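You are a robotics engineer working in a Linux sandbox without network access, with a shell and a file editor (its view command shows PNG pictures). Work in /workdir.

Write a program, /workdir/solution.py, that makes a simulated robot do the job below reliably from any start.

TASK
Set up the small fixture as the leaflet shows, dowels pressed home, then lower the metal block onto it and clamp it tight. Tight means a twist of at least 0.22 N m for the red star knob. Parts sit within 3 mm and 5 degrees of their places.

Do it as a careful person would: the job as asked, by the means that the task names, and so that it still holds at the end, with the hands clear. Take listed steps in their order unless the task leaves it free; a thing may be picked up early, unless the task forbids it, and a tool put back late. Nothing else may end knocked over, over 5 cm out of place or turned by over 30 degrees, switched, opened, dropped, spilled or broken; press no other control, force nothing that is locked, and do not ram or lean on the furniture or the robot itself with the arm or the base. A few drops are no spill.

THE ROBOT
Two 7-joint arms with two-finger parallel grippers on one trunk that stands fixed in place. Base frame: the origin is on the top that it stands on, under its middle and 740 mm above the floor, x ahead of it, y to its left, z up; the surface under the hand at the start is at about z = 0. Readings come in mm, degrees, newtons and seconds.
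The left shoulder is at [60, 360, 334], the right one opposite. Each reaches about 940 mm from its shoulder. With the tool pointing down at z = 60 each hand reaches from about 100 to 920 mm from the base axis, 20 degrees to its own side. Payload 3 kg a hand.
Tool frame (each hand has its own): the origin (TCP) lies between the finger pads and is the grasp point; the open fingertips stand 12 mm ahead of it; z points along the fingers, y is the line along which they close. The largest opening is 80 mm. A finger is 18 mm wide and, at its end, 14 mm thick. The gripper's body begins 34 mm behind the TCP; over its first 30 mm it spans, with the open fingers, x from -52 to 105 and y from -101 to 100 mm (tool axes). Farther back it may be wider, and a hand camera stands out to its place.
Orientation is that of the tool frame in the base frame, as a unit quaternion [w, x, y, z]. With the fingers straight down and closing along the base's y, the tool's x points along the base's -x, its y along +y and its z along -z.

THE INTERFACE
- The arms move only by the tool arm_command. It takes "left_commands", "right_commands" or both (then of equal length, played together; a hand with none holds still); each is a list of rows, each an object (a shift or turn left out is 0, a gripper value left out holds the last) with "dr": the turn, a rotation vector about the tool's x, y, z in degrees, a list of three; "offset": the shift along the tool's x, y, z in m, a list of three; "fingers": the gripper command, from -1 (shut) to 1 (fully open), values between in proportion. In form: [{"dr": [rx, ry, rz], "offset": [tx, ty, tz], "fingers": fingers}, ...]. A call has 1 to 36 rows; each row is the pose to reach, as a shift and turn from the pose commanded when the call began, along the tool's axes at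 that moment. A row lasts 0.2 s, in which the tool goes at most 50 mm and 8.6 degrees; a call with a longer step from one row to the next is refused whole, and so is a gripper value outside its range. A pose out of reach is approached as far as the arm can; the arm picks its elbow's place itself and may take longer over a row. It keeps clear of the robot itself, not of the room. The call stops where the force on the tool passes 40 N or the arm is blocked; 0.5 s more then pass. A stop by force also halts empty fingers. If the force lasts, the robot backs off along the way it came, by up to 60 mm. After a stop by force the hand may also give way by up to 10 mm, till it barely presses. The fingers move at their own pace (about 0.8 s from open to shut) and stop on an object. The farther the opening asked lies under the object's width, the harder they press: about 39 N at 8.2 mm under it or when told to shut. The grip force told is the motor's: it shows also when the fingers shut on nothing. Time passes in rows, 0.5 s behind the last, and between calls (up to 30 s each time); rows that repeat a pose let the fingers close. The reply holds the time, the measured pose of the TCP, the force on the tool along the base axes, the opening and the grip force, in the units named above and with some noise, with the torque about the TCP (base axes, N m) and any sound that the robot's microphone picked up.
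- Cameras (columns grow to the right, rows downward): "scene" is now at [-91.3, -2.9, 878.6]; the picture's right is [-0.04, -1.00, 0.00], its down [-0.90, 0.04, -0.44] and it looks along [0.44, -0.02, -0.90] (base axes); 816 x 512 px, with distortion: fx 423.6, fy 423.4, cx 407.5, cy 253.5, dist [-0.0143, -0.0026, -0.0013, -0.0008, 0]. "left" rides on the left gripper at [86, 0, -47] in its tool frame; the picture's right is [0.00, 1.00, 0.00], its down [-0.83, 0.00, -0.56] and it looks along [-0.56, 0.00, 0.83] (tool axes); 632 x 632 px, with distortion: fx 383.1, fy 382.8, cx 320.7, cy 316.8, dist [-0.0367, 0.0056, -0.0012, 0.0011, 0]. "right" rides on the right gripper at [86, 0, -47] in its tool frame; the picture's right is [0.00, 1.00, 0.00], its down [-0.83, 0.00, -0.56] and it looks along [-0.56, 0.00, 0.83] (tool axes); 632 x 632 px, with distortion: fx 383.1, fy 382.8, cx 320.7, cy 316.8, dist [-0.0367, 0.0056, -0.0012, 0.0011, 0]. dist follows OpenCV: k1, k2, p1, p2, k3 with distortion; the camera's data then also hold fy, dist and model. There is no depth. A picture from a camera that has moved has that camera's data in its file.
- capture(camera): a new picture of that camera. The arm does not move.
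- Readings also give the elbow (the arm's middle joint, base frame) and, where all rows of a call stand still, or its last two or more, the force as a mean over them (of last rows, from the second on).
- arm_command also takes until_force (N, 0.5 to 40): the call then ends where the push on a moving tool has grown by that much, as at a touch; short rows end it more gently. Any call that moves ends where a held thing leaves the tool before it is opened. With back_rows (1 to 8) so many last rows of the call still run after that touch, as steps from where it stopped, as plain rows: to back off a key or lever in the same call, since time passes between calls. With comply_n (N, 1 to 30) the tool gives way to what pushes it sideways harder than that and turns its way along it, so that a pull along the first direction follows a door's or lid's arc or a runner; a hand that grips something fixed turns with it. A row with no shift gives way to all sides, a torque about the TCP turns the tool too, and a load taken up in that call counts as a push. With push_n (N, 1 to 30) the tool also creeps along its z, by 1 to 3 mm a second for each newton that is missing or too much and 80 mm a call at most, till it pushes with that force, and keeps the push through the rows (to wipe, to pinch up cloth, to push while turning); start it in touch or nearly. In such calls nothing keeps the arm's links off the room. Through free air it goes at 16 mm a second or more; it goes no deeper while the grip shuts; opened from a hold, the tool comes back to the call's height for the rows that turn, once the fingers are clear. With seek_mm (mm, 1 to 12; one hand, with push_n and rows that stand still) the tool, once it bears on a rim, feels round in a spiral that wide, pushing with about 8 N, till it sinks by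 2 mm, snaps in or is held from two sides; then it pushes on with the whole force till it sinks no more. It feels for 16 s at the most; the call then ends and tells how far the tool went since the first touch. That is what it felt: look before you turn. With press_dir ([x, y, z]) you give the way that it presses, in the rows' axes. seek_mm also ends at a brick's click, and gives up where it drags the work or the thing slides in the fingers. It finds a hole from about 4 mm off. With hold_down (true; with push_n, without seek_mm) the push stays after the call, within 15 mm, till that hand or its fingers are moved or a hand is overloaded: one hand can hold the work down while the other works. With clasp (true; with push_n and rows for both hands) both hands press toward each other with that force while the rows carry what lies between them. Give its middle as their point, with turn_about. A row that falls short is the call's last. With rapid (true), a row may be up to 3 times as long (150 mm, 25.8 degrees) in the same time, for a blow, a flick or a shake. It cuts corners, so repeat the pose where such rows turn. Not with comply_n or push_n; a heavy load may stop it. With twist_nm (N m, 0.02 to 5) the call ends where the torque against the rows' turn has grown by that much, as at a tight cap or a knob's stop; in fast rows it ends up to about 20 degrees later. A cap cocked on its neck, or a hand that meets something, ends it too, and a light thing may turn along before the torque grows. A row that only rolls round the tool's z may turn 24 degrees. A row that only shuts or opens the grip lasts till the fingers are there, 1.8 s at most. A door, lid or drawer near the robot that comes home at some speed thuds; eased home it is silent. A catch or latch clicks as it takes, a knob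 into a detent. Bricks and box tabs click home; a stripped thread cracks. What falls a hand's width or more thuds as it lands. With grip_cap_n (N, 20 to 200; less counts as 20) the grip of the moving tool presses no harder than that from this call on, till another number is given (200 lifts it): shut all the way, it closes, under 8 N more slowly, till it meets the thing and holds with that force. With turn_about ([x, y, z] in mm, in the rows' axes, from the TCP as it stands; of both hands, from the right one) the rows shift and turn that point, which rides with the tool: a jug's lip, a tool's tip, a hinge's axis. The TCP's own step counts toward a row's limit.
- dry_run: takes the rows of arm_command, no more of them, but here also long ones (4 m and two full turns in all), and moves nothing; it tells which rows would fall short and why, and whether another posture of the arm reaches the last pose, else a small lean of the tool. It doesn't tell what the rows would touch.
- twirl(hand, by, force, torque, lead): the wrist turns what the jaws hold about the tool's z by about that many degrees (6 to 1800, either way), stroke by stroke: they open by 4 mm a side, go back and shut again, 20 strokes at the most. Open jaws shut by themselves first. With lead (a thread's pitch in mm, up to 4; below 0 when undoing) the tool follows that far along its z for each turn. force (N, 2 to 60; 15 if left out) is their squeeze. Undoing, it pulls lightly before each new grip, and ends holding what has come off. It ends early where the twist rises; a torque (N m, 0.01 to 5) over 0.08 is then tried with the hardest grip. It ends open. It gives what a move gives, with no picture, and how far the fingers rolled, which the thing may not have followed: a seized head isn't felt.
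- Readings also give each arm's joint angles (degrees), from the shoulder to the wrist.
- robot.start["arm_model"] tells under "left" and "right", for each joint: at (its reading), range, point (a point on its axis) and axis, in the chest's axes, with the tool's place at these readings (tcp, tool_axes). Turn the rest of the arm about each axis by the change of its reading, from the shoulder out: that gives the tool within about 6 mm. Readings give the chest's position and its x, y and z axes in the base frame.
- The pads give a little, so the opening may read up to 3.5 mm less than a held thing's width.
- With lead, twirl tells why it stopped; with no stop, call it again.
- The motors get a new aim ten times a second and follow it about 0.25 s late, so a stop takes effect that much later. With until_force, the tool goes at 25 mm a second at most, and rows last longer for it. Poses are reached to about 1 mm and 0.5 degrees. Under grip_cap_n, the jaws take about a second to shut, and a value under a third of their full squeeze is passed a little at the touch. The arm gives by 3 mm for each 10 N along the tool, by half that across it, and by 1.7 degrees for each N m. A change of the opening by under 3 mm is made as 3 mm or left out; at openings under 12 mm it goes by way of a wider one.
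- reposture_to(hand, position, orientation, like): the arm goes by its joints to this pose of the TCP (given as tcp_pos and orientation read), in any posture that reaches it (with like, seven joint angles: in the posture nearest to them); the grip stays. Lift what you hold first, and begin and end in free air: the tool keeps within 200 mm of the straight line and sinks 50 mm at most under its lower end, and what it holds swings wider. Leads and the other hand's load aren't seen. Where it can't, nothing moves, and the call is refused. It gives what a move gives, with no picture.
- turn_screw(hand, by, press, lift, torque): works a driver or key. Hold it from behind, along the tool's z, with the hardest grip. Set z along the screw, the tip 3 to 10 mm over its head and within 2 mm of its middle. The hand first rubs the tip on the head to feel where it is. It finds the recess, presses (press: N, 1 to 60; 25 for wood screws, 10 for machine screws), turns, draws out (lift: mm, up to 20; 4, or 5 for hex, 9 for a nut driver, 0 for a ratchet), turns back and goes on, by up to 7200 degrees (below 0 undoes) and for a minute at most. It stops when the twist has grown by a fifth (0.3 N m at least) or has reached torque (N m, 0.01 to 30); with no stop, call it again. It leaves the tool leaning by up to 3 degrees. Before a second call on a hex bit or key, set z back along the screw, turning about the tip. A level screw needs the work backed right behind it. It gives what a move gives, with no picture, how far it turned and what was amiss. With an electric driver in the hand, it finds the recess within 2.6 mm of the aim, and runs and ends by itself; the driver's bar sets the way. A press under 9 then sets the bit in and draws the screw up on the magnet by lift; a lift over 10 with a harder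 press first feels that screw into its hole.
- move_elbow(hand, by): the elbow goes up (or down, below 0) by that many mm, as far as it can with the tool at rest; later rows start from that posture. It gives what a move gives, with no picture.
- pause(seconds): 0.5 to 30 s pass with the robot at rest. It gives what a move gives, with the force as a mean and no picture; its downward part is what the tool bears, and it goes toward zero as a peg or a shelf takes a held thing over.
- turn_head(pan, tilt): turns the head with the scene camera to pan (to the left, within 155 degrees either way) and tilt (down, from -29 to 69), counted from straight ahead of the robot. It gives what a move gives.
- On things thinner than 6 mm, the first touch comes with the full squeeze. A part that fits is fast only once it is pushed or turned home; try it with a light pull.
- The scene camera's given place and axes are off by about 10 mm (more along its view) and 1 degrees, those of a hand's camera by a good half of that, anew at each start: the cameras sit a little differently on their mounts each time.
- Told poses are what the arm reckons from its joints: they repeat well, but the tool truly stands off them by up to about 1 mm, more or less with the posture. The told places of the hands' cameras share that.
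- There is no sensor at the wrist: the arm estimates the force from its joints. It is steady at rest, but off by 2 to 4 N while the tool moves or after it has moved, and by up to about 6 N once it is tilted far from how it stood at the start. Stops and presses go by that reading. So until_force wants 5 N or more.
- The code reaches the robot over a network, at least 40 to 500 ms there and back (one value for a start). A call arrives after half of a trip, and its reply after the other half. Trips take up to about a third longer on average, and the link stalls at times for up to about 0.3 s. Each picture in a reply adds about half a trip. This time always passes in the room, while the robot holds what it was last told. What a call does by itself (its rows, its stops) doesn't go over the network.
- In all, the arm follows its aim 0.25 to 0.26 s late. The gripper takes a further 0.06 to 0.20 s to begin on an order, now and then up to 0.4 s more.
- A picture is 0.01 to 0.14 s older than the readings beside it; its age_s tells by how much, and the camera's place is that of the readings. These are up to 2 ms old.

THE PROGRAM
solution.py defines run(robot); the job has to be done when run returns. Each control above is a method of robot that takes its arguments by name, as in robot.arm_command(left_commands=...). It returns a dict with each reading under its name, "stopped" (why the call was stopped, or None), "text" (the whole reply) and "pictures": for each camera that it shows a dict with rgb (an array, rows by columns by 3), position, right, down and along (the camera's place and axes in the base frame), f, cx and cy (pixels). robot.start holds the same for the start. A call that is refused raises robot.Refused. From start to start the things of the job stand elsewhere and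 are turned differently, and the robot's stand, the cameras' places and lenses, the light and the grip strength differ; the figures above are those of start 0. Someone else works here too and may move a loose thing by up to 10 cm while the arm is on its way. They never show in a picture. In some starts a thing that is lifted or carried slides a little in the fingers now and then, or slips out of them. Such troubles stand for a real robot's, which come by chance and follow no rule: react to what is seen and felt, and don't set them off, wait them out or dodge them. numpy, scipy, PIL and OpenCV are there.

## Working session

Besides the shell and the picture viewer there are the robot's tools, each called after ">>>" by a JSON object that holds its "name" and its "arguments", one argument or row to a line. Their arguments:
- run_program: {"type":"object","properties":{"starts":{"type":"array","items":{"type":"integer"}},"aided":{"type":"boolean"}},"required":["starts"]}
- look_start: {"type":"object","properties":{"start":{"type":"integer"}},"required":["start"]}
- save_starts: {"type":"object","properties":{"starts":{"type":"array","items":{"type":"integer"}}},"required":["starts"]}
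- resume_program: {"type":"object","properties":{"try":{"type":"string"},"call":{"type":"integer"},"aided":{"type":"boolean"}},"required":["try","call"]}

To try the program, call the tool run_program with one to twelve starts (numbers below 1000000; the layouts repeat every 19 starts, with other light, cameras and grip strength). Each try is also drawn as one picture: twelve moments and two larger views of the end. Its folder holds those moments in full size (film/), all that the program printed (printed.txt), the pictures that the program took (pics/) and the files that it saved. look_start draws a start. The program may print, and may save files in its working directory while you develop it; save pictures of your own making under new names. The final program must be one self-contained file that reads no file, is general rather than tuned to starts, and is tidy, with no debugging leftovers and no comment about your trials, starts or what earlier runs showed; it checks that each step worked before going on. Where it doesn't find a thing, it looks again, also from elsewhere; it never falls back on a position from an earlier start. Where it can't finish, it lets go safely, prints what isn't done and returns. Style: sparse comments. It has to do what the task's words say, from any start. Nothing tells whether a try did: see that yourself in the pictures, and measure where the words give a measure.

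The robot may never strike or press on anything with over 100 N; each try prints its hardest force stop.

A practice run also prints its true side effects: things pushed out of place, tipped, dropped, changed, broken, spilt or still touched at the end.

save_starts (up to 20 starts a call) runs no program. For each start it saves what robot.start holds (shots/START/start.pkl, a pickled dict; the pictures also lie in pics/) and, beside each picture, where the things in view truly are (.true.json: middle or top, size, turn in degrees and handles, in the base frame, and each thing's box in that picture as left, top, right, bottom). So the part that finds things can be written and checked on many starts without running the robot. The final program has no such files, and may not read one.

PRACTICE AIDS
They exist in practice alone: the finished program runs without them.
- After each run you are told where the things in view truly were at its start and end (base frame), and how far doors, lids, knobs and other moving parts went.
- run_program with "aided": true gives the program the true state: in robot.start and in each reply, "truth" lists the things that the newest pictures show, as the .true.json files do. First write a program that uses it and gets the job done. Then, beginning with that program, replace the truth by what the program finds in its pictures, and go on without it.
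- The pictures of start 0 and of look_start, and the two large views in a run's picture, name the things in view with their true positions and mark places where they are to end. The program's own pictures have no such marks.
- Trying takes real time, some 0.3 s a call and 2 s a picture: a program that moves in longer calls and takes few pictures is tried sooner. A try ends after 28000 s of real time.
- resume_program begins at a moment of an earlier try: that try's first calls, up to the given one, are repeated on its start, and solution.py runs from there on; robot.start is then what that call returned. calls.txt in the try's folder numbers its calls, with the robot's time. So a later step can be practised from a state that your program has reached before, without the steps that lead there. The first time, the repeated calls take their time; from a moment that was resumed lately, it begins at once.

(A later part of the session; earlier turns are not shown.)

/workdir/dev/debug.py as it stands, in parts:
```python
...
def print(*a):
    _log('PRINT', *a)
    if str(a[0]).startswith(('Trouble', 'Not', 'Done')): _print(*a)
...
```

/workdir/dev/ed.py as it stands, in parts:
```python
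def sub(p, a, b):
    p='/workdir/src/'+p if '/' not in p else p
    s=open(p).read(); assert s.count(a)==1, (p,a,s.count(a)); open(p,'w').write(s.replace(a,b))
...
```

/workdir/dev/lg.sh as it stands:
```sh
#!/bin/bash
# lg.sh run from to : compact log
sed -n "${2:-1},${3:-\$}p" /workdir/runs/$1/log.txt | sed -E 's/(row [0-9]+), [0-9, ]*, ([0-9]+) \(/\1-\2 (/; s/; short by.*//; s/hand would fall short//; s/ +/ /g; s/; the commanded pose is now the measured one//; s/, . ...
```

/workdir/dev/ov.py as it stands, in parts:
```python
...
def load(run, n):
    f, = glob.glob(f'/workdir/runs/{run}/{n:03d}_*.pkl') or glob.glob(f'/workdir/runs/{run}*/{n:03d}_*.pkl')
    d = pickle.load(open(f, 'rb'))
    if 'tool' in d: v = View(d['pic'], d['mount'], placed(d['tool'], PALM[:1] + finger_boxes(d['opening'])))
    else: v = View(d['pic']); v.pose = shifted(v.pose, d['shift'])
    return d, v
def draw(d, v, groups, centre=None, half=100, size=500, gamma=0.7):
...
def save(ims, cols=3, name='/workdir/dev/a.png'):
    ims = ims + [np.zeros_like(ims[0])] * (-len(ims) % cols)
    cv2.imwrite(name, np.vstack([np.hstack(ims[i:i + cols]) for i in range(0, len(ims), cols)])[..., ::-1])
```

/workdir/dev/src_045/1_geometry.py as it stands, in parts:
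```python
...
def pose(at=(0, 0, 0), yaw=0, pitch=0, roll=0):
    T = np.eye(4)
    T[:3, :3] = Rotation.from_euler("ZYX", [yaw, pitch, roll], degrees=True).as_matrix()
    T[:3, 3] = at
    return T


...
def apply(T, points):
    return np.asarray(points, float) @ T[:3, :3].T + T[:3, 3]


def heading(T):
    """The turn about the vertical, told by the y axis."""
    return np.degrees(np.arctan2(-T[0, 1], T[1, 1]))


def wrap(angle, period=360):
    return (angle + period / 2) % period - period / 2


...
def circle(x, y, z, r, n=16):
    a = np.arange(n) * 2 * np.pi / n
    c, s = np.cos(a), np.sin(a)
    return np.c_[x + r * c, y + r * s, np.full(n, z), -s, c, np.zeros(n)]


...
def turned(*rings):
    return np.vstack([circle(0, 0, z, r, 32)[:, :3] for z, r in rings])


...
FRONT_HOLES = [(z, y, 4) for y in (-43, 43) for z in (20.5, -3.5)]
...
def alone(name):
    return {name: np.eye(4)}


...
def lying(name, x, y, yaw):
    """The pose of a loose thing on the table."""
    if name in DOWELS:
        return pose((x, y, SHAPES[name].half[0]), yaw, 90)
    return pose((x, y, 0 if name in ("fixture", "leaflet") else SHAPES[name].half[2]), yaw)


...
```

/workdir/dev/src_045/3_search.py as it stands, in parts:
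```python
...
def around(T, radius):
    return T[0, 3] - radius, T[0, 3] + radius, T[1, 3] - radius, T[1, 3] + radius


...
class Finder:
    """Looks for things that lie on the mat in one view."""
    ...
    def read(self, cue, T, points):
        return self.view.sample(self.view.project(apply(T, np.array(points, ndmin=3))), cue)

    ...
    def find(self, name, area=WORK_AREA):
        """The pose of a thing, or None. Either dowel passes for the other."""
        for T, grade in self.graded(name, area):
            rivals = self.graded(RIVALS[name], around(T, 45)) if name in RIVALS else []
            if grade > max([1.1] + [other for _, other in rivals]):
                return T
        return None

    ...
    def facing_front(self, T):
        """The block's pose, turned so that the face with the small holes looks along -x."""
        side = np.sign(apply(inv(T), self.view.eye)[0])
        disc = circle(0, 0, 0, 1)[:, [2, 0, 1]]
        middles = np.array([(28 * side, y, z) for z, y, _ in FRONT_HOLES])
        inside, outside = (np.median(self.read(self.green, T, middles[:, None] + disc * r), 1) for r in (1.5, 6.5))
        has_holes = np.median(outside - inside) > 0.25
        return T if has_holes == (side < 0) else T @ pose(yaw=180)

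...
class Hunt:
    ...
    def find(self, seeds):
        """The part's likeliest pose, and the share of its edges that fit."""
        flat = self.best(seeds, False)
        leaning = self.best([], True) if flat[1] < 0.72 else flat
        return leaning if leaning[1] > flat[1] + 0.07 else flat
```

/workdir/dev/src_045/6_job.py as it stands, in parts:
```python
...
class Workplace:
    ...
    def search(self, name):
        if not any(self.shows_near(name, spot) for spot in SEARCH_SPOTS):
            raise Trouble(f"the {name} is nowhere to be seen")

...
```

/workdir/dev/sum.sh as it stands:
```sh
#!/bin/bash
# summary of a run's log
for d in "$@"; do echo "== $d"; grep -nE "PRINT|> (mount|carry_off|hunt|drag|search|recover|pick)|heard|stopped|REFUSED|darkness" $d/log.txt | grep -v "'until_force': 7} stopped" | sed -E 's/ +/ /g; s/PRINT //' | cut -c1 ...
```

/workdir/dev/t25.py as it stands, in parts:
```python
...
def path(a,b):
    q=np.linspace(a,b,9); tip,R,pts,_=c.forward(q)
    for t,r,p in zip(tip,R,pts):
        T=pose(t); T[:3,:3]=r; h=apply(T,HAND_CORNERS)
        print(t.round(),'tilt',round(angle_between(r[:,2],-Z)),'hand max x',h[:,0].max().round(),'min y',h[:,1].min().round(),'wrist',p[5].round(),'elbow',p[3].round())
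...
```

```bash
cd /workdir && W=150 dev/sum.sh runs/045_start89; ls runs/045_start86/film runs/045_start86/*.png
```

```text
== runs/045_start89
37: > mount plate
50: > pick right plate <[159.6 114.4 9.3] y153.8>
78: #83 t169 arm_co r [225.5 -62.1 72.4] f [ 0.4 -1. -5.2] o 56.1 q [ 21 6 36 162 -20 19 -12] {'until_force': 10} stopped in row 6 (right hand): TOUCH
79: #84 t170 arm_co r [225.5 -61.7 98.2] f [ 0.6 1.2 -0.1] o 35.0 q [ 22 -2 40 164 -3 22 -24] stopped in row 7 (right hand): the held thing left the t
82: Trouble: the plate does not sit in the fingers
83: > recover plate
87: > mount plate
98: > hunt plate [233.6 -95.4 14. ] list
106: best False <[224.5 -98.2 59.2] y-0.7> [ 0.7 0.4 100. ] q 0.92
109: > mount thin
121: > pick right thin <[358.1 198.5 6. ] y-20.0>
148: #140 t294 arm_co r [225.3 -57.2 84.8] f [ 0.2 -0.3 -7.9] o 10.5 q [ 81 34 -9 121 -13 91 -11] {'until_force': 8} stopped in row 9 (right hand): TO
160: measure [-0.2 -0. -3.6]
182: #167 t349 arm_co l [224.8 -66.5 93.8] f [-1.1 0.2 17.1] o 0.0 q [ 30 16 35 145 -23 24 -155] heard: snap
187: > mount thick
202: > carry_off thick generator
203: > pick left thick <[375.6 -52.5 8. ] y17.2>
209: Trouble: the thick is no longer where it was
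210: > recover thick
214: > mount thick
222: > hunt thick [413.3 28.5 8. ] list
235: best False <[408.7 25.5 8. ] y-44.7> [-100. -0. 0.] q 0.58
236: best True <[408.6 25.4 8.1] y-43.4> [-100. 2.6 0.8] q 0.60
251: > carry_off thick generator
253: > drag thick
258: #238 t586 arm_co r [402. 23.9 31. ] f [ 1.9 0.8 -1.6] o 0.0 q [ 21 34 32 130 -93 46 -37] {'until_force': 6} stopped in row 16 (right hand): TOUCH
275: > carry_off thick generator
277: > drag thick
282: #260 t686 arm_co r [400.8 38.6 30.6] f [ 1.4 2.7 -0.6] o 0.0 q [ 22 36 33 127 -88 50 -36] {'until_force': 6} stopped in row 16 (right hand): TOUC
299: > carry_off thick generator
301: > drag thick
306: #282 t787 arm_co l [396.3 33.9 30.3] f [ 1.8 -1. -0.7] o 0.0 q [ 2 33 43 140 -107 47 -36] {'until_force': 6} stopped in row 16 (left hand): TOUCH
322: > carry_off thick generator
324: > drag thick
329: #303 t884 arm_co r [413.7 40.2 30.9] f [-0.4 1.8 -1. ] o 0.0 q [ 14 37 37 129 -102 45 -43] {'until_force': 6} stopped in row 16 (right hand): TOU
333: Trouble: the thick cannot be taken the right way
334: > recover thick
338: > mount thick
346: > hunt thick [421.4 47.1 8. ] list
361: best False <[417.5 42.1 8. ] y-64.2> [-100. 0. 0.] q 0.53
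362: best True <[420.1 42.5 10.2] y-74.3> [-96.7 -7.8 24.3] q 0.53
377: > carry_off thick generator
379: > drag thick
384: #351 t1038 arm_co l [414.7 42.3 30.1] f [ 0.9 0. -0.4] o 0.0 q [ -4 34 44 140 -119 42 -43] {'until_force': 6} stopped in row 15 (left hand): TOUC
400: > carry_off thick generator
401: > pick right thick <[398.7 42.5 8. ] y112.9>
417: #385 t1117 arm_co r [439.9 239.7 16.8] f [-0.1 2.1 -1.1] o 28.9 q [ 45 68 29 62 -49 76 -35] {'until_force': 8} stopped in row 16 (right hand): TO
432: > pick left thick <[441.3 237.8 8. ] y53.9>
472: measure [-0.1 0.7 -0.4]
488: #437 t1216 arm_co l [ 224.6 -133.7 94.6] f [-0.1 2.5 17.2] o 0.0 q [ 32 25 38 132 -30 31 -28] heard: snap
493: > mount block
505: > pick right block <[ 451.2 -388. 28.9] y-179.6>
532: #470 t1280 arm_co r [227.2 -82.4 125.9] f [-0.4 1.5 -5. ] o 56.1 q [ 17 12 49 143 -24 71 -5] {'until_force': 13} stopped in row 6 (right hand): T
544: #476 t1290 arm_co r [226.1 -81.1 124.3] f [-0.6 2.5 -7.3] o 56.1 q [ 16 11 49 144 -23 69 -6] {'until_force': 13} stopped in row 9 (right hand): T
545: #477 t1302 arm_co r [222. -75.4 119.2] f [ -2.5 0.8 -10.1] o 56.1 q [ 21 17 47 140 -28 76 -1] {'push_n': 8, 'seek_mm': 4, 'press_dir': [-0.632745
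546: #478 t1304 arm_co r [222.7 -75.1 119. ] f [ 0.7 1.2 -8.7] o 56.1 q [ 20 16 48 141 -27 73 -2] {'until_force': 13} stopped in row 4 (right hand): T
548: #480 t1323 arm_co r [221.8 -74.3 119.5] f [ 0.1 1.1 -9.1] o 56.1 q [ 20 14 47 142 -25 71 -2] {'until_force': 13} stopped in row 4 (right hand): T
560: #486 t1335 arm_co r [227. -80.1 125.4] f [-0.8 1.4 -7. ] o 56.1 q [ 17 4 48 149 -18 60 -11] {'until_force': 13} stopped in row 8 (right hand): TO
561: #487 t1346 arm_co r [226.5 -75.9 119.5] f [ -0.3 1.3 -10. ] o 56.1 q [ 18 8 47 147 -20 62 -10] {'push_n': 8, 'seek_mm': 4, 'press_dir': [-0.53898
562: #488 t1348 arm_co r [226. -75. 118.7] f [ 0. 1. -4.8] o 56.1 q [ 18 8 47 147 -21 61 -9] {'until_force': 13} stopped in row 4 (right hand): TOUCH
564: #490 t1366 arm_co r [225.9 -74.5 118.5] f [-1. 1.3 -8.6] o 56.1 q [ 19 8 46 147 -21 61 -7] {'until_force': 13} stopped in row 2 (right hand): TOU
566: Trouble: the block does not go home
567: > recover block
581: #500 t1388 arm_co r [ 450.6 -406.5 45.8] f [-0.9 1.1 -4. ] o 56.1 q [-23 17 11 148 47 30 33] {'until_force': 8} stopped in row 16 (right hand): T
585: > mount block
592: > hunt block [ 451.1 -387.6 29.2] list
601: best False <[ 450.3 -387.6 29. ] y-0.1> [ -0. 0. 100.] q 0.82
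613: > pick right block <[ 450.2 -387.3 28.9] y0.0>
651: measure [0.3 0.5 0.3]
652: > mount strap
665: > pick left strap <[ 288.2 -300.5 6. ] y98.6>
692: #579 t1549 arm_co l [279.9 -99.7 140.1] f [-0.9 1.2 -1. ] o 23.8 q [ -4 32 67 133 -45 44 -85] {'until_force': 10} stopped in row 27 (left hand): 
704: measure [-0.1 -0.6 0.2]
705: > mount knob
725: > carry_off knob generator
739: > pick left knob <[ 181.8 -388.1 11.5] y7.2>
751: #626 t1647 arm_co l [ 182.6 -390.4 43.4] f [ 0.6 0. -0.6] o 0.0 q [49 88 55 44 -9 74 75] stopped in row 6 (left hand): the held thing left the to
752: Trouble: the knob was not lifted
753: > recover knob
757: > mount knob
775: > hunt knob [ 188.3 -401. 11.5] list
780: > hunt knob [290.1 -64.1 10.1] list
792: best False <[313.3 -67.6 6.9] y39.4> [ 1.9 6.7 99.8] q 0.27
793: best True None False q 0.00
795: > hunt knob [ 289.2 -134.1 10. ] list
806: best False <[ 293.1 -114.5 15. ] y-20.0> [ 11.5 -9. -98.9] q 0.27
807: best True None False q 0.00
809: > hunt knob [354.6 -99.9 10. ] list
817: best False None False q 0.00
818: best True None False q 0.00
820: > hunt knob [224.7 -98.3 10.1] list
828: best False <[234.8 -85.7 20.5] y150.3> [-66.6 74.6 0.2] q 0.28
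829: best True <[ 234.3 -114.8 27.4] y178.6> [-65. 31. -69.4] q 0.33
831: > search knob
838: Trouble: the knob is nowhere to be seen
839: > recover knob
842: > mount knob
851: > hunt knob [ 188.6 -400.9 11.5] list
856: > hunt knob [179.6 400. 10. ] list
862: > hunt knob [305.9 494.8 10. ] list
870: best False None False q 0.00
871: best True None False q 0.00
873: > hunt knob [ 143.1 -382.4 10. ] list
875: > hunt knob [290.1 -64.1 10.1] list
888: best False <[315.6 -69.6 7.4] y35.8> [ 8.7 -20.1 97.6] q 0.29
889: best True None False q 0.00
891: > hunt knob [ 289.2 -134.1 10. ] list
902: best False <[ 293.9 -109.7 12.7] y-24.5> [ -6.9 -2.1 -99.7] q 0.28
903: best True None False q 0.00
905: > hunt knob [354.6 -99.9 10. ] list
913: best False None False q 0.00
914: best True None False q 0.00
916: > hunt knob [224.7 -98.3 10.1] list
924: best False <[ 232.1 -117.9 23. ] y-11.7> [-99.7 -1.4 7.6] q 0.30
925: best True <[ 230.9 -111.4 20.5] y-11.7> [-33.9 5.4 93.9] q 0.30
927: > search knob
934: Trouble: the knob is nowhere to be seen
935: > recover knob
938: > mount knob
947: > hunt knob [ 188.6 -401.1 11.5] list
952: > hunt knob [ 300.1 -452.5 10. ] list
963: best False None False q 0.00
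964: best True None False q 0.00
966: > hunt knob [ 142.7 -383.3 10. ] list
968: > hunt knob [ 278. -406.1 10. ] list
976: best False None False q 0.00
977: best True None False q 0.00
979: > hunt knob [290.1 -64.1 10.1] list
992: best False <[316.7 -68.9 10.4] y28.3> [ 38.7 -11.6 91.5] q 0.29
993: best True None False q 0.00
995: > hunt knob [ 289.2 -134.1 10. ] list
1006: best False <[ 292.2 -112. 14.8] y-27.7> [-11.4 -17.4 -97.8] q 0.27
1007: best True None False q 0.00
1009: > hunt knob [354.6 -99.9 10. ] list
1017: best False None False q 0.00
1018: best True None False q 0.00
1020: > hunt knob [224.7 -98.3 10.1] list
1028: best False <[232.1 -80. 22.8] y0.3> [-100. -0.7 0.7] q 0.28
1029: best True <[236.7 -78.7 30.4] y-164.9> [-70.6 0. -70.9] q 0.30
1031: > search knob
1038: Trouble: the knob is nowhere to be seen
1039: > recover knob
1042: > mount knob
1051: > hunt knob [ 188.8 -400.8 11.5] list
1056: > hunt knob [ 299.4 -443.9 10. ] list
1065: best False None False q 0.00
1066: best True None False q 0.00
1068: > hunt knob [ 226.4 -370.5 10. ] list
1077: best False <[ 189.2 -399.8 11. ] y-27.6> [ 8.3 7. 99.4] q 0.71
1078: best True None False q 0.00
1092: > carry_off knob generator
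1102: > pick right knob <[ 188.6 -400. 11.5] y-34.2>
1117: #1012 t2458 arm_co r [ 520.4 -439.7 17.7] f [-0.9 -1.5 2.1] o 37.7 q [-38 33 15 132 70 46 23] {'until_force': 8} stopped in row 16 (right hand):
1131: > pick right knob <[ 520.3 -439.8 11.5] y-3.2>
1158: #1042 t2516 arm_co r [ 287.9 -100. 161.6] f [-1. 2.1 -0.6] o 38.4 q [ 24 -17 29 165 16 31 -141] {'until_force': 10} stopped in row 12 (right han
1170: measure [-0.1 0.1 -0.9]
1183: measure [0.3 1.1 4.3]
1202: #1073 t2725 twirl l [ 286.5 -100.1 157.7] f [-1.2 -1. -0.6] o 55.4 q [ 22 13 41 134 -15 36 -26] {'by': 720, 'force': 20, 'torque': 0.22, 'lead':
1226: turn_on 0.51
1259: turn_on 0.74
1268: measure [0.3 1.3 2.3]
1271: Done: the block is clamped.
runs/045_start86/film.png

runs/045_start86/film:
00_0s.png
01_48s.png
02_94s.png
03_173s.png
04_236s.png
05_357s.png
06_479s.png
07_636s.png
08_722s.png
09_841s.png
10_946s.png
11_1076s.png
```

```bash
cd /workdir && W=190 dev/lg.sh 045_start89 493 512; W=190 dev/lg.sh 045_start89 757 782; cat dev/ov.py; cat dev/t60.py
```

```text
> mount block
> bring block
> inspect block
#443 t1232 l [482. 438.9 334.2] f [ 0.1 -0.9 -0.7] o 0.0 q [-19 -20 8 140 4 61 -45] 
#444 t1236 l [428.6 617.2 400.2] f [ 0.9 -0.6 -0.8] o 0.0 q [-34 -20 -1 130 0 70 -34] 
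pic 059 scene #445 ([452.0, -390.0, 29.0], -89.0, 0)
= ['knob']
#447 t1239 r [ 428.1 -618. 400.1] f [ 0.4 1.9 -0.8] o 79.9 q [-30 -19 -5 129 -2 71 -34] 
#449 t1243 r [ 424.4 -414. 171.5] f [-0.4 1.3 0.3] o 79.9 q [-13 -13 5 161 2 32 -46] 
pic 060 right #450 ([452.0, -390.0, 29.0], -89.0, 0)
<[ 451.2 -388. 28.9] y-179.6>
> pick right block <[ 451.2 -388. 28.9] y-179.6>
#453 t1246 r [ 424.4 -414. 171.5] f [-0.5 1.2 0.3] o 71.7 q [-13 -13 5 161 2 32 -46] 
#455 t1252 r [ 451.6 -406.2 96.4] f [1. 3. 1.6] o 71.7 q [-24 12 6 146 50 50 28] 
pic 061 right #456 ([452.0, -390.0, 29.0], -89.0, 0)
fit block [ 1.2 -0.3 0.1] [ 0. -0. 0.3] q 0.93 at [ 452.4 -388.2 29.1]
#457 t1255 r [ 452.6 -406.1 68.2] f [0.8 1.9 1.4] o 71.7 q [-27 17 9 144 51 47 26] {'until_force': 10} 
#458 t1256 r [ 452.6 -406.2 51.2] f [0.2 1.1 3.5] o 71.7 q [-27 20 9 143 52 46 25] {'until_force': 10} 
#459 t1258 r [ 452.5 -406.3 45.7] f [0.8 2.5 2.3] o 71.7 q [-27 21 9 143 52 46 24] {'until_force': 10} 
> mount knob
> set_right knob
> locate knob
#631 t1660 l [436.6 153.3 290.5] f [ 1. -0.4 -2.2] o 0.0 q [-72 36 104 130 -21 78 51] 
#632 t1666 l [429.4 617.4 402.1] f [ 1. 0.9 -1.6] o 0.0 q [-126 63 120 124 -52 97 8] 
#633 t1668 move_e l [429.8 617.1 402.4] f [ 0.5 -0.1 -1.3] o 0.0 q [-162 29 135 128 -21 74 -17] {'by': 400} left hand out of reach, approached as far as the arm can: row 1
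#634 t1670 repost l [440.8 606.5 318.1] f [ 2. -0.2 -1.4] o 0.0 q [-142 24 115 128 -20 74 -18] 
#635 t1671 repost l [437.6 599. 259.8] f [ 2. 0.5 -0.5] o 0.0 q [-125 16 96 128 -16 73 -22] 
#636 t1672 repost l [428.5 602.9 234.7] f [ 1.4 -0.2 -1.1] o 0.0 q [-111 11 81 129 -14 73 -23] 
#637 t1674 repost l [425.1 612.5 245.2] f [1.8 0.1 0.2] o 0.0 q [-84 1 53 129 -9 72 -28] 
#638 t1676 repost l [426.4 621. 284.2] f [-0.5 -1.2 -1.3] o 0.0 q [-69 -5 36 129 -6 71 -29] 
#639 t1677 repost l [430.1 621.7 341.7] f [-0.1 -0.3 -1.5] o 0.0 q [-54 -13 20 129 -3 71 -33] 
#640 t1678 repost l [428.5 618. 400.5] f [ 1.6 -0.7 -2.2] o 0.0 q [-35 -20 0 129 0 70 -35] 
pic 088 scene #641 ([189.0, -402.0, 12.0], -15.0, 0)
= ['knob']
#644 t1684 r [ 280.6 -390.2 279.2] f [-1.3 0.3 0.5] o 79.9 q [-13 -24 8 151 -2 97 -7] 
pic 089 right #645 ([189.0, -402.0, 12.0], -15.0, 0)
> hunt knob [ 188.3 -401. 11.5] list
#647 t1689 r [ 428.8 -618.7 399.8] f [-1.6 1.2 -0.2] o 79.9 q [-22 -20 -12 129 -4 70 -31] 
2  dry_run: left : row 35 (row 35: the arm would meet the other arm
= (None, 0)
> hunt knob [290.1 -64.1 10.1] list
#652 t1699 r [314.9 -41.6 159. ] f [1.3 0.1 1. ] o 79.9 q [ 18 10 31 133 0 68 10] 
#653 t1700 r [317.4 -41.7 158.1] f [0.2 0.2 0.9] o 79.9 q [ 18 11 31 133 0 68 10] 
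import sys, pickle, glob
sys.path.insert(0, '/workdir/dev')
import numpy as np, cv2
G = {}
exec('\n'.join(open(f).read() for f in sorted(glob.glob('/workdir/src/[1-9]_*.py'))), G)
globals().update({k: v for k, v in G.items() if not k.startswith('__')})
np.set_printoptions(suppress=True, precision=2, linewidth=200)
def load(run, n):
    f, = glob.glob(f'/workdir/runs/{run}/{n:03d}_*.pkl') or glob.glob(f'/workdir/runs/{run}*/{n:03d}_*.pkl')
    d = pickle.load(open(f, 'rb'))
    if 'tool' in d: v = View(d['pic'], d['mount'], placed(d['tool'], PALM[:1] + finger_boxes(d['opening'])))
    else: v = View(d['pic']); v.pose = shifted(v.pose, d['shift'])
    return d, v
def draw(d, v, groups, centre=None, half=100, size=500, gamma=0.7):
    img = (255 * (d['pic']['rgb'] / 255.) ** gamma).astype(np.uint8)
    c = np.array(img.shape[1::-1]) / 2 if centre is None else v.project(centre)
    s = size / (2 * half)
    M = np.array([[s, 0, size / 2 - s * c[0]], [0, s, size / 2 - s * c[1]]])
    out = cv2.warpAffine(img, M, (size, size), flags=cv2.INTER_CUBIC)
    for members, T, col in groups:
        e = visible_edges(v, members, T, [])
        for p in v.project(apply(T, e[:, :3])) @ M[:, :2].T + M[:, 2]:
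            cv2.circle(out, tuple(np.round(p).astype(int)), 1, col, -1)
    return out
def save(ims, cols=3, name='/workdir/dev/a.png'):
    ims = ims + [np.zeros_like(ims[0])] * (-len(ims) % cols)
    cv2.imwrite(name, np.vstack([np.hstack(ims[i:i + cols]) for i in range(0, len(ims), cols)])[..., ::-1])
# re-runs logged hunts offline
import re,sys,time
from ov import *
NAMES={'pallet plate':'plate','metal block':'block','clamp strap':'strap','thin dowel':'thin','thick dowel':'thick','red star knob':'knob'}
def hunts(run):
    L=open(f'/workdir/runs/{run}/log.txt').read().split('\n'); out=[]
    for i,l in enumerate(L):
        m=re.search(r'> hunt (\w+) \[(.*?)\]',l)
        if not m: continue
        pics=[]
        for k in L[i+1:]:
            if k.strip().startswith('= ('): res=k.strip(); break
            p=re.search(r'pic (\d+) (left|right)',k)
            if p: pics.append(int(p[1]))
        out.append((m[1],np.array(m[2].split(),float),pics,res))
    return out
only=sys.argv[1].split(',')
for run in sys.argv[2:]:
    run,_,lim=run.partition(':')
    for name,spot,pics,res in hunts(run)[:int(lim or 6)]:
        if name not in only or len(pics)<2: continue
        views=[]
        for n in pics:
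            d,v=load(run,n); v.pose=shifted(v.pose,(d['things']['fixture']-d['fixture'])[:3,3]); views.append(v)
        things={k:T for k,T in d['things'].items() if k!=name}; things.update({m:things['fixture']@s for m,s in d['members'].items()})
        T,q=Hunt(views,name,spot,things).find([])
        tr=[(t['centre'],t['yaw'],t['tilt']) for t in d['truth'] if NAMES.get(t['name'])==name]
        print(run,name,pics[0],'now',None if T is None else (T[:3,3].round(1),(T[2,:3]*100).round()),round(q,2),'| was',res[3:60],'| true',tr,flush=True)
```

```bash
cd /workdir/dev && cat > t62.py <<'E'
from ov import *
d,v=load('045_start89',60)
T=lying('block',451.2,-388,0.4)
ims=[draw(d,v,[],T[:3,3],200),draw(d,v,[(alone('whole block'),T,(0,255,0))],T[:3,3],200),draw(d,v,[(alone('whole block'),T@pose(yaw=180),(0,255,0))],T[:3,3],200)]
save(ims)
print(apply(inv(T),v.eye))
E
python3 t62.py
```

```text
[-106.37  -73.17  201.17]
```

View /workdir/dev/a.png

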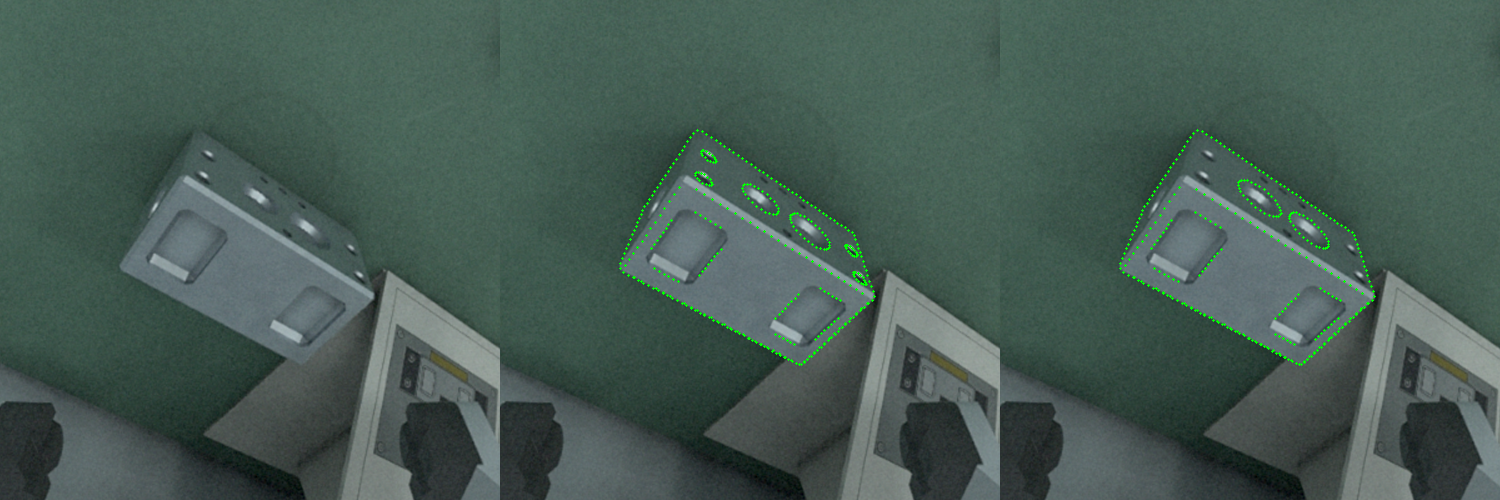

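```bash
cd /workdir/dev && cat > t63.py <<'E'
from ov import *
import re,os
rows=[]
for run in sorted(os.listdir('/workdir/runs')):
    p=f'/workdir/runs/{run}/log.txt'
    if not os.path.exists(p) or int(run[:3])<24: continue
    L=open(p).read().split('\n'); on=False
    for l in L:
        if '> inspect' in l: on='inspect block' in l
        elif '> pick' in l or '> carry' in l or '> search' in l: on=False
        m=re.search(r'pic (\d+) (left|right) #\d+ \(\[(.*?)\], (.*?), (.*?)\)',l)
        if on and m:
            try: d,v=load(run,int(m[1]))
            except Exception as e: continue
            c=np.array(m[3].split(','),float)
            if c[2]>35: continue
            f=Finder(v); T0=lying('block',c[0],c[1],float(m[4])+90)
            T=f.find('block',around(T0,25))
            if T is None: continue
            if abs(wrap(heading(T)-heading(T0)))>90: T=T@pose(yaw=180)
            side=np.sign(apply(inv(T),v.eye)[0]); U=T if side<0 else T@pose(yaw=180)
            # U: visible face is -x
            disc=circle(0,0,0,1)[:,[2,0,1]]
            mid=np.array([(-28,y,z) for z,y,_ in FRONT_HOLES])
            rings=[f.read(f.green,U,mid[:,None]+disc*r) for r in (1.5,3,6.5)]
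            old=np.median(np.median(rings[2],1)-np.median(rings[0],1))
            ins=np.hstack(rings[:2]); dev=np.abs(ins-np.median(rings[2],1)[:,None])
            new=np.median(dev.mean(1)); sd=np.median(ins.std(1))
            rows.append((side<0,round(old,2),round(new,2),round(sd,2),run,int(m[1]),apply(inv(U),v.eye).round()))
for r in sorted(rows,key=lambda r:(r[0],r[2])): print(*r)
E
python3 t63.py > b1.txt; wc -l b1.txt; grep ^False b1.txt | tail -8; echo; grep ^True b1.txt | head -12
```

```text
83 b1.txt
False 0.01 0.02 0.01 045_start87 33 [-182.   69.  125.]
False 0.01 0.02 0.01 045_start87 37 [-133.   96.  163.]
False 0.02 0.02 0.02 045_start88 40 [-125.  -48.  190.]
False 0.01 0.02 0.01 045_start94 63 [-138.  -98.  154.]
False 0.01 0.02 0.01 045_start95 29 [-170.   -2.  160.]
False 0.03 0.03 0.01 027_start30 71 [-104.   73.  197.]
False 0.03 0.03 0.02 031_start38 29 [-126.  -47.  198.]
False 0.01 0.03 0.03 031_start56 37 [-173. -123.  127.]

True 0.22 0.36 0.39 045_start89 60 [-106.  -73.  201.]
True 0.32 0.37 0.39 024_start13 59 [-111.  -84.  189.]
True 0.32 0.38 0.4 045_start89 73 [-115.  -69.  202.]
True 0.4 0.39 0.36 031_start48 46 [-111.   70.  196.]
True 0.13 0.4 0.42 040_start81 40 [-103.   73.  198.]
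True 0.47 0.42 0.41 039_start70 37 [-109.  -68.  183.]
True 0.47 0.44 0.41 027_start32 37 [-105.  -75.  180.]
True 0.49 0.44 0.3 038_start64 50 [-100.   75.  195.]
True 0.42 0.45 0.41 038_start67 35 [-111.   76.  187.]
True 0.26 0.46 0.49 038_start62 44 [-104.   77.  195.]
True 0.57 0.47 0.33 025_start8 83 [-95.  69. 189.]
True 0.52 0.48 0.43 045_start86 30 [-104.   72.  182.]
```

```bash
cd /workdir/dev && grep ^True b1.txt | sort -k4 -n | head -5; grep ^False b1.txt | sort -k4 -n | tail -3; cd /workdir; PYTHONPATH=dev python3 - <<'E'
from ed import *
sub(S,'''        disc = circle(0, 0, 0, 1)[:, [2, 0, 1]]
        middles = np.array([(28 * side, y, z) for z, y, _ in FRONT_HOLES])
        inside, outside = (np.median(self.read(self.green, T, middles[:, None] + disc * r), 1) for r in (1.5, 6.5))
        has_holes = np.median(outside - inside) > 0.25
''','''        disc = turned((0, 1.5), (0, 3))[:, [2, 0, 1]]
        middles = np.array([(28 * side, y, z) for z, y, _ in FRONT_HOLES])
        has_holes = np.median(self.read(self.green, T, middles[:, None] + disc).std(1)) > 0.09
''')
E
cat dev/ed.py
```

```text
True 0.69 0.51 0.29 031_start45 30 [-112.   77.  194.]
True 0.49 0.44 0.3 038_start64 50 [-100.   75.  195.]
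True 1.19 0.96 0.3 038_start65 36 [-156.  -95.  113.]
True 0.57 0.47 0.33 025_start8 83 [-95.  69. 189.]
True 1.2 0.98 0.33 040_start79 45 [-165.    2.  164.]
False 0.02 0.02 0.02 045_start88 40 [-125.  -48.  190.]
False 0.03 0.03 0.02 031_start38 29 [-126.  -47.  198.]
False 0.01 0.03 0.03 031_start56 37 [-173. -123.  127.]
def sub(p, a, b):
    p='/workdir/src/'+p if '/' not in p else p
    s=open(p).read(); assert s.count(a)==1, (p,a,s.count(a)); open(p,'w').write(s.replace(a,b))
def between(p, a, b, new):
    p='/workdir/src/'+p if '/' not in p else p
    s=open(p).read(); i=s.index(a); j=s.index(b,i) if b else len(s); open(p,'w').write(s[:i]+new+s[j:])
G,C,S,A,P,J='1_geometry.py 2_camera.py 3_search.py 4_arm.py 5_plan.py 6_job.py'.split()
```

```bash
cd /workdir/dev && cat > t62.py <<'E'
from ov import *
ims=[]
for n in (46,48,49,50):
    d,v=load('045_start86',n)
    ims.append(draw(d,v,[],np.array([401,-110,12.]),130 if n==46 else 220))
d,v=load('045_start89',88); ims.append(draw(d,v,[],np.array([188,-401,12.]),130))
d,v=load('045_start89',89); ims.append(draw(d,v,[],np.array([188,-401,12.]),300))
save(ims)
E
python3 t62.py
```

```text
(no output)
```

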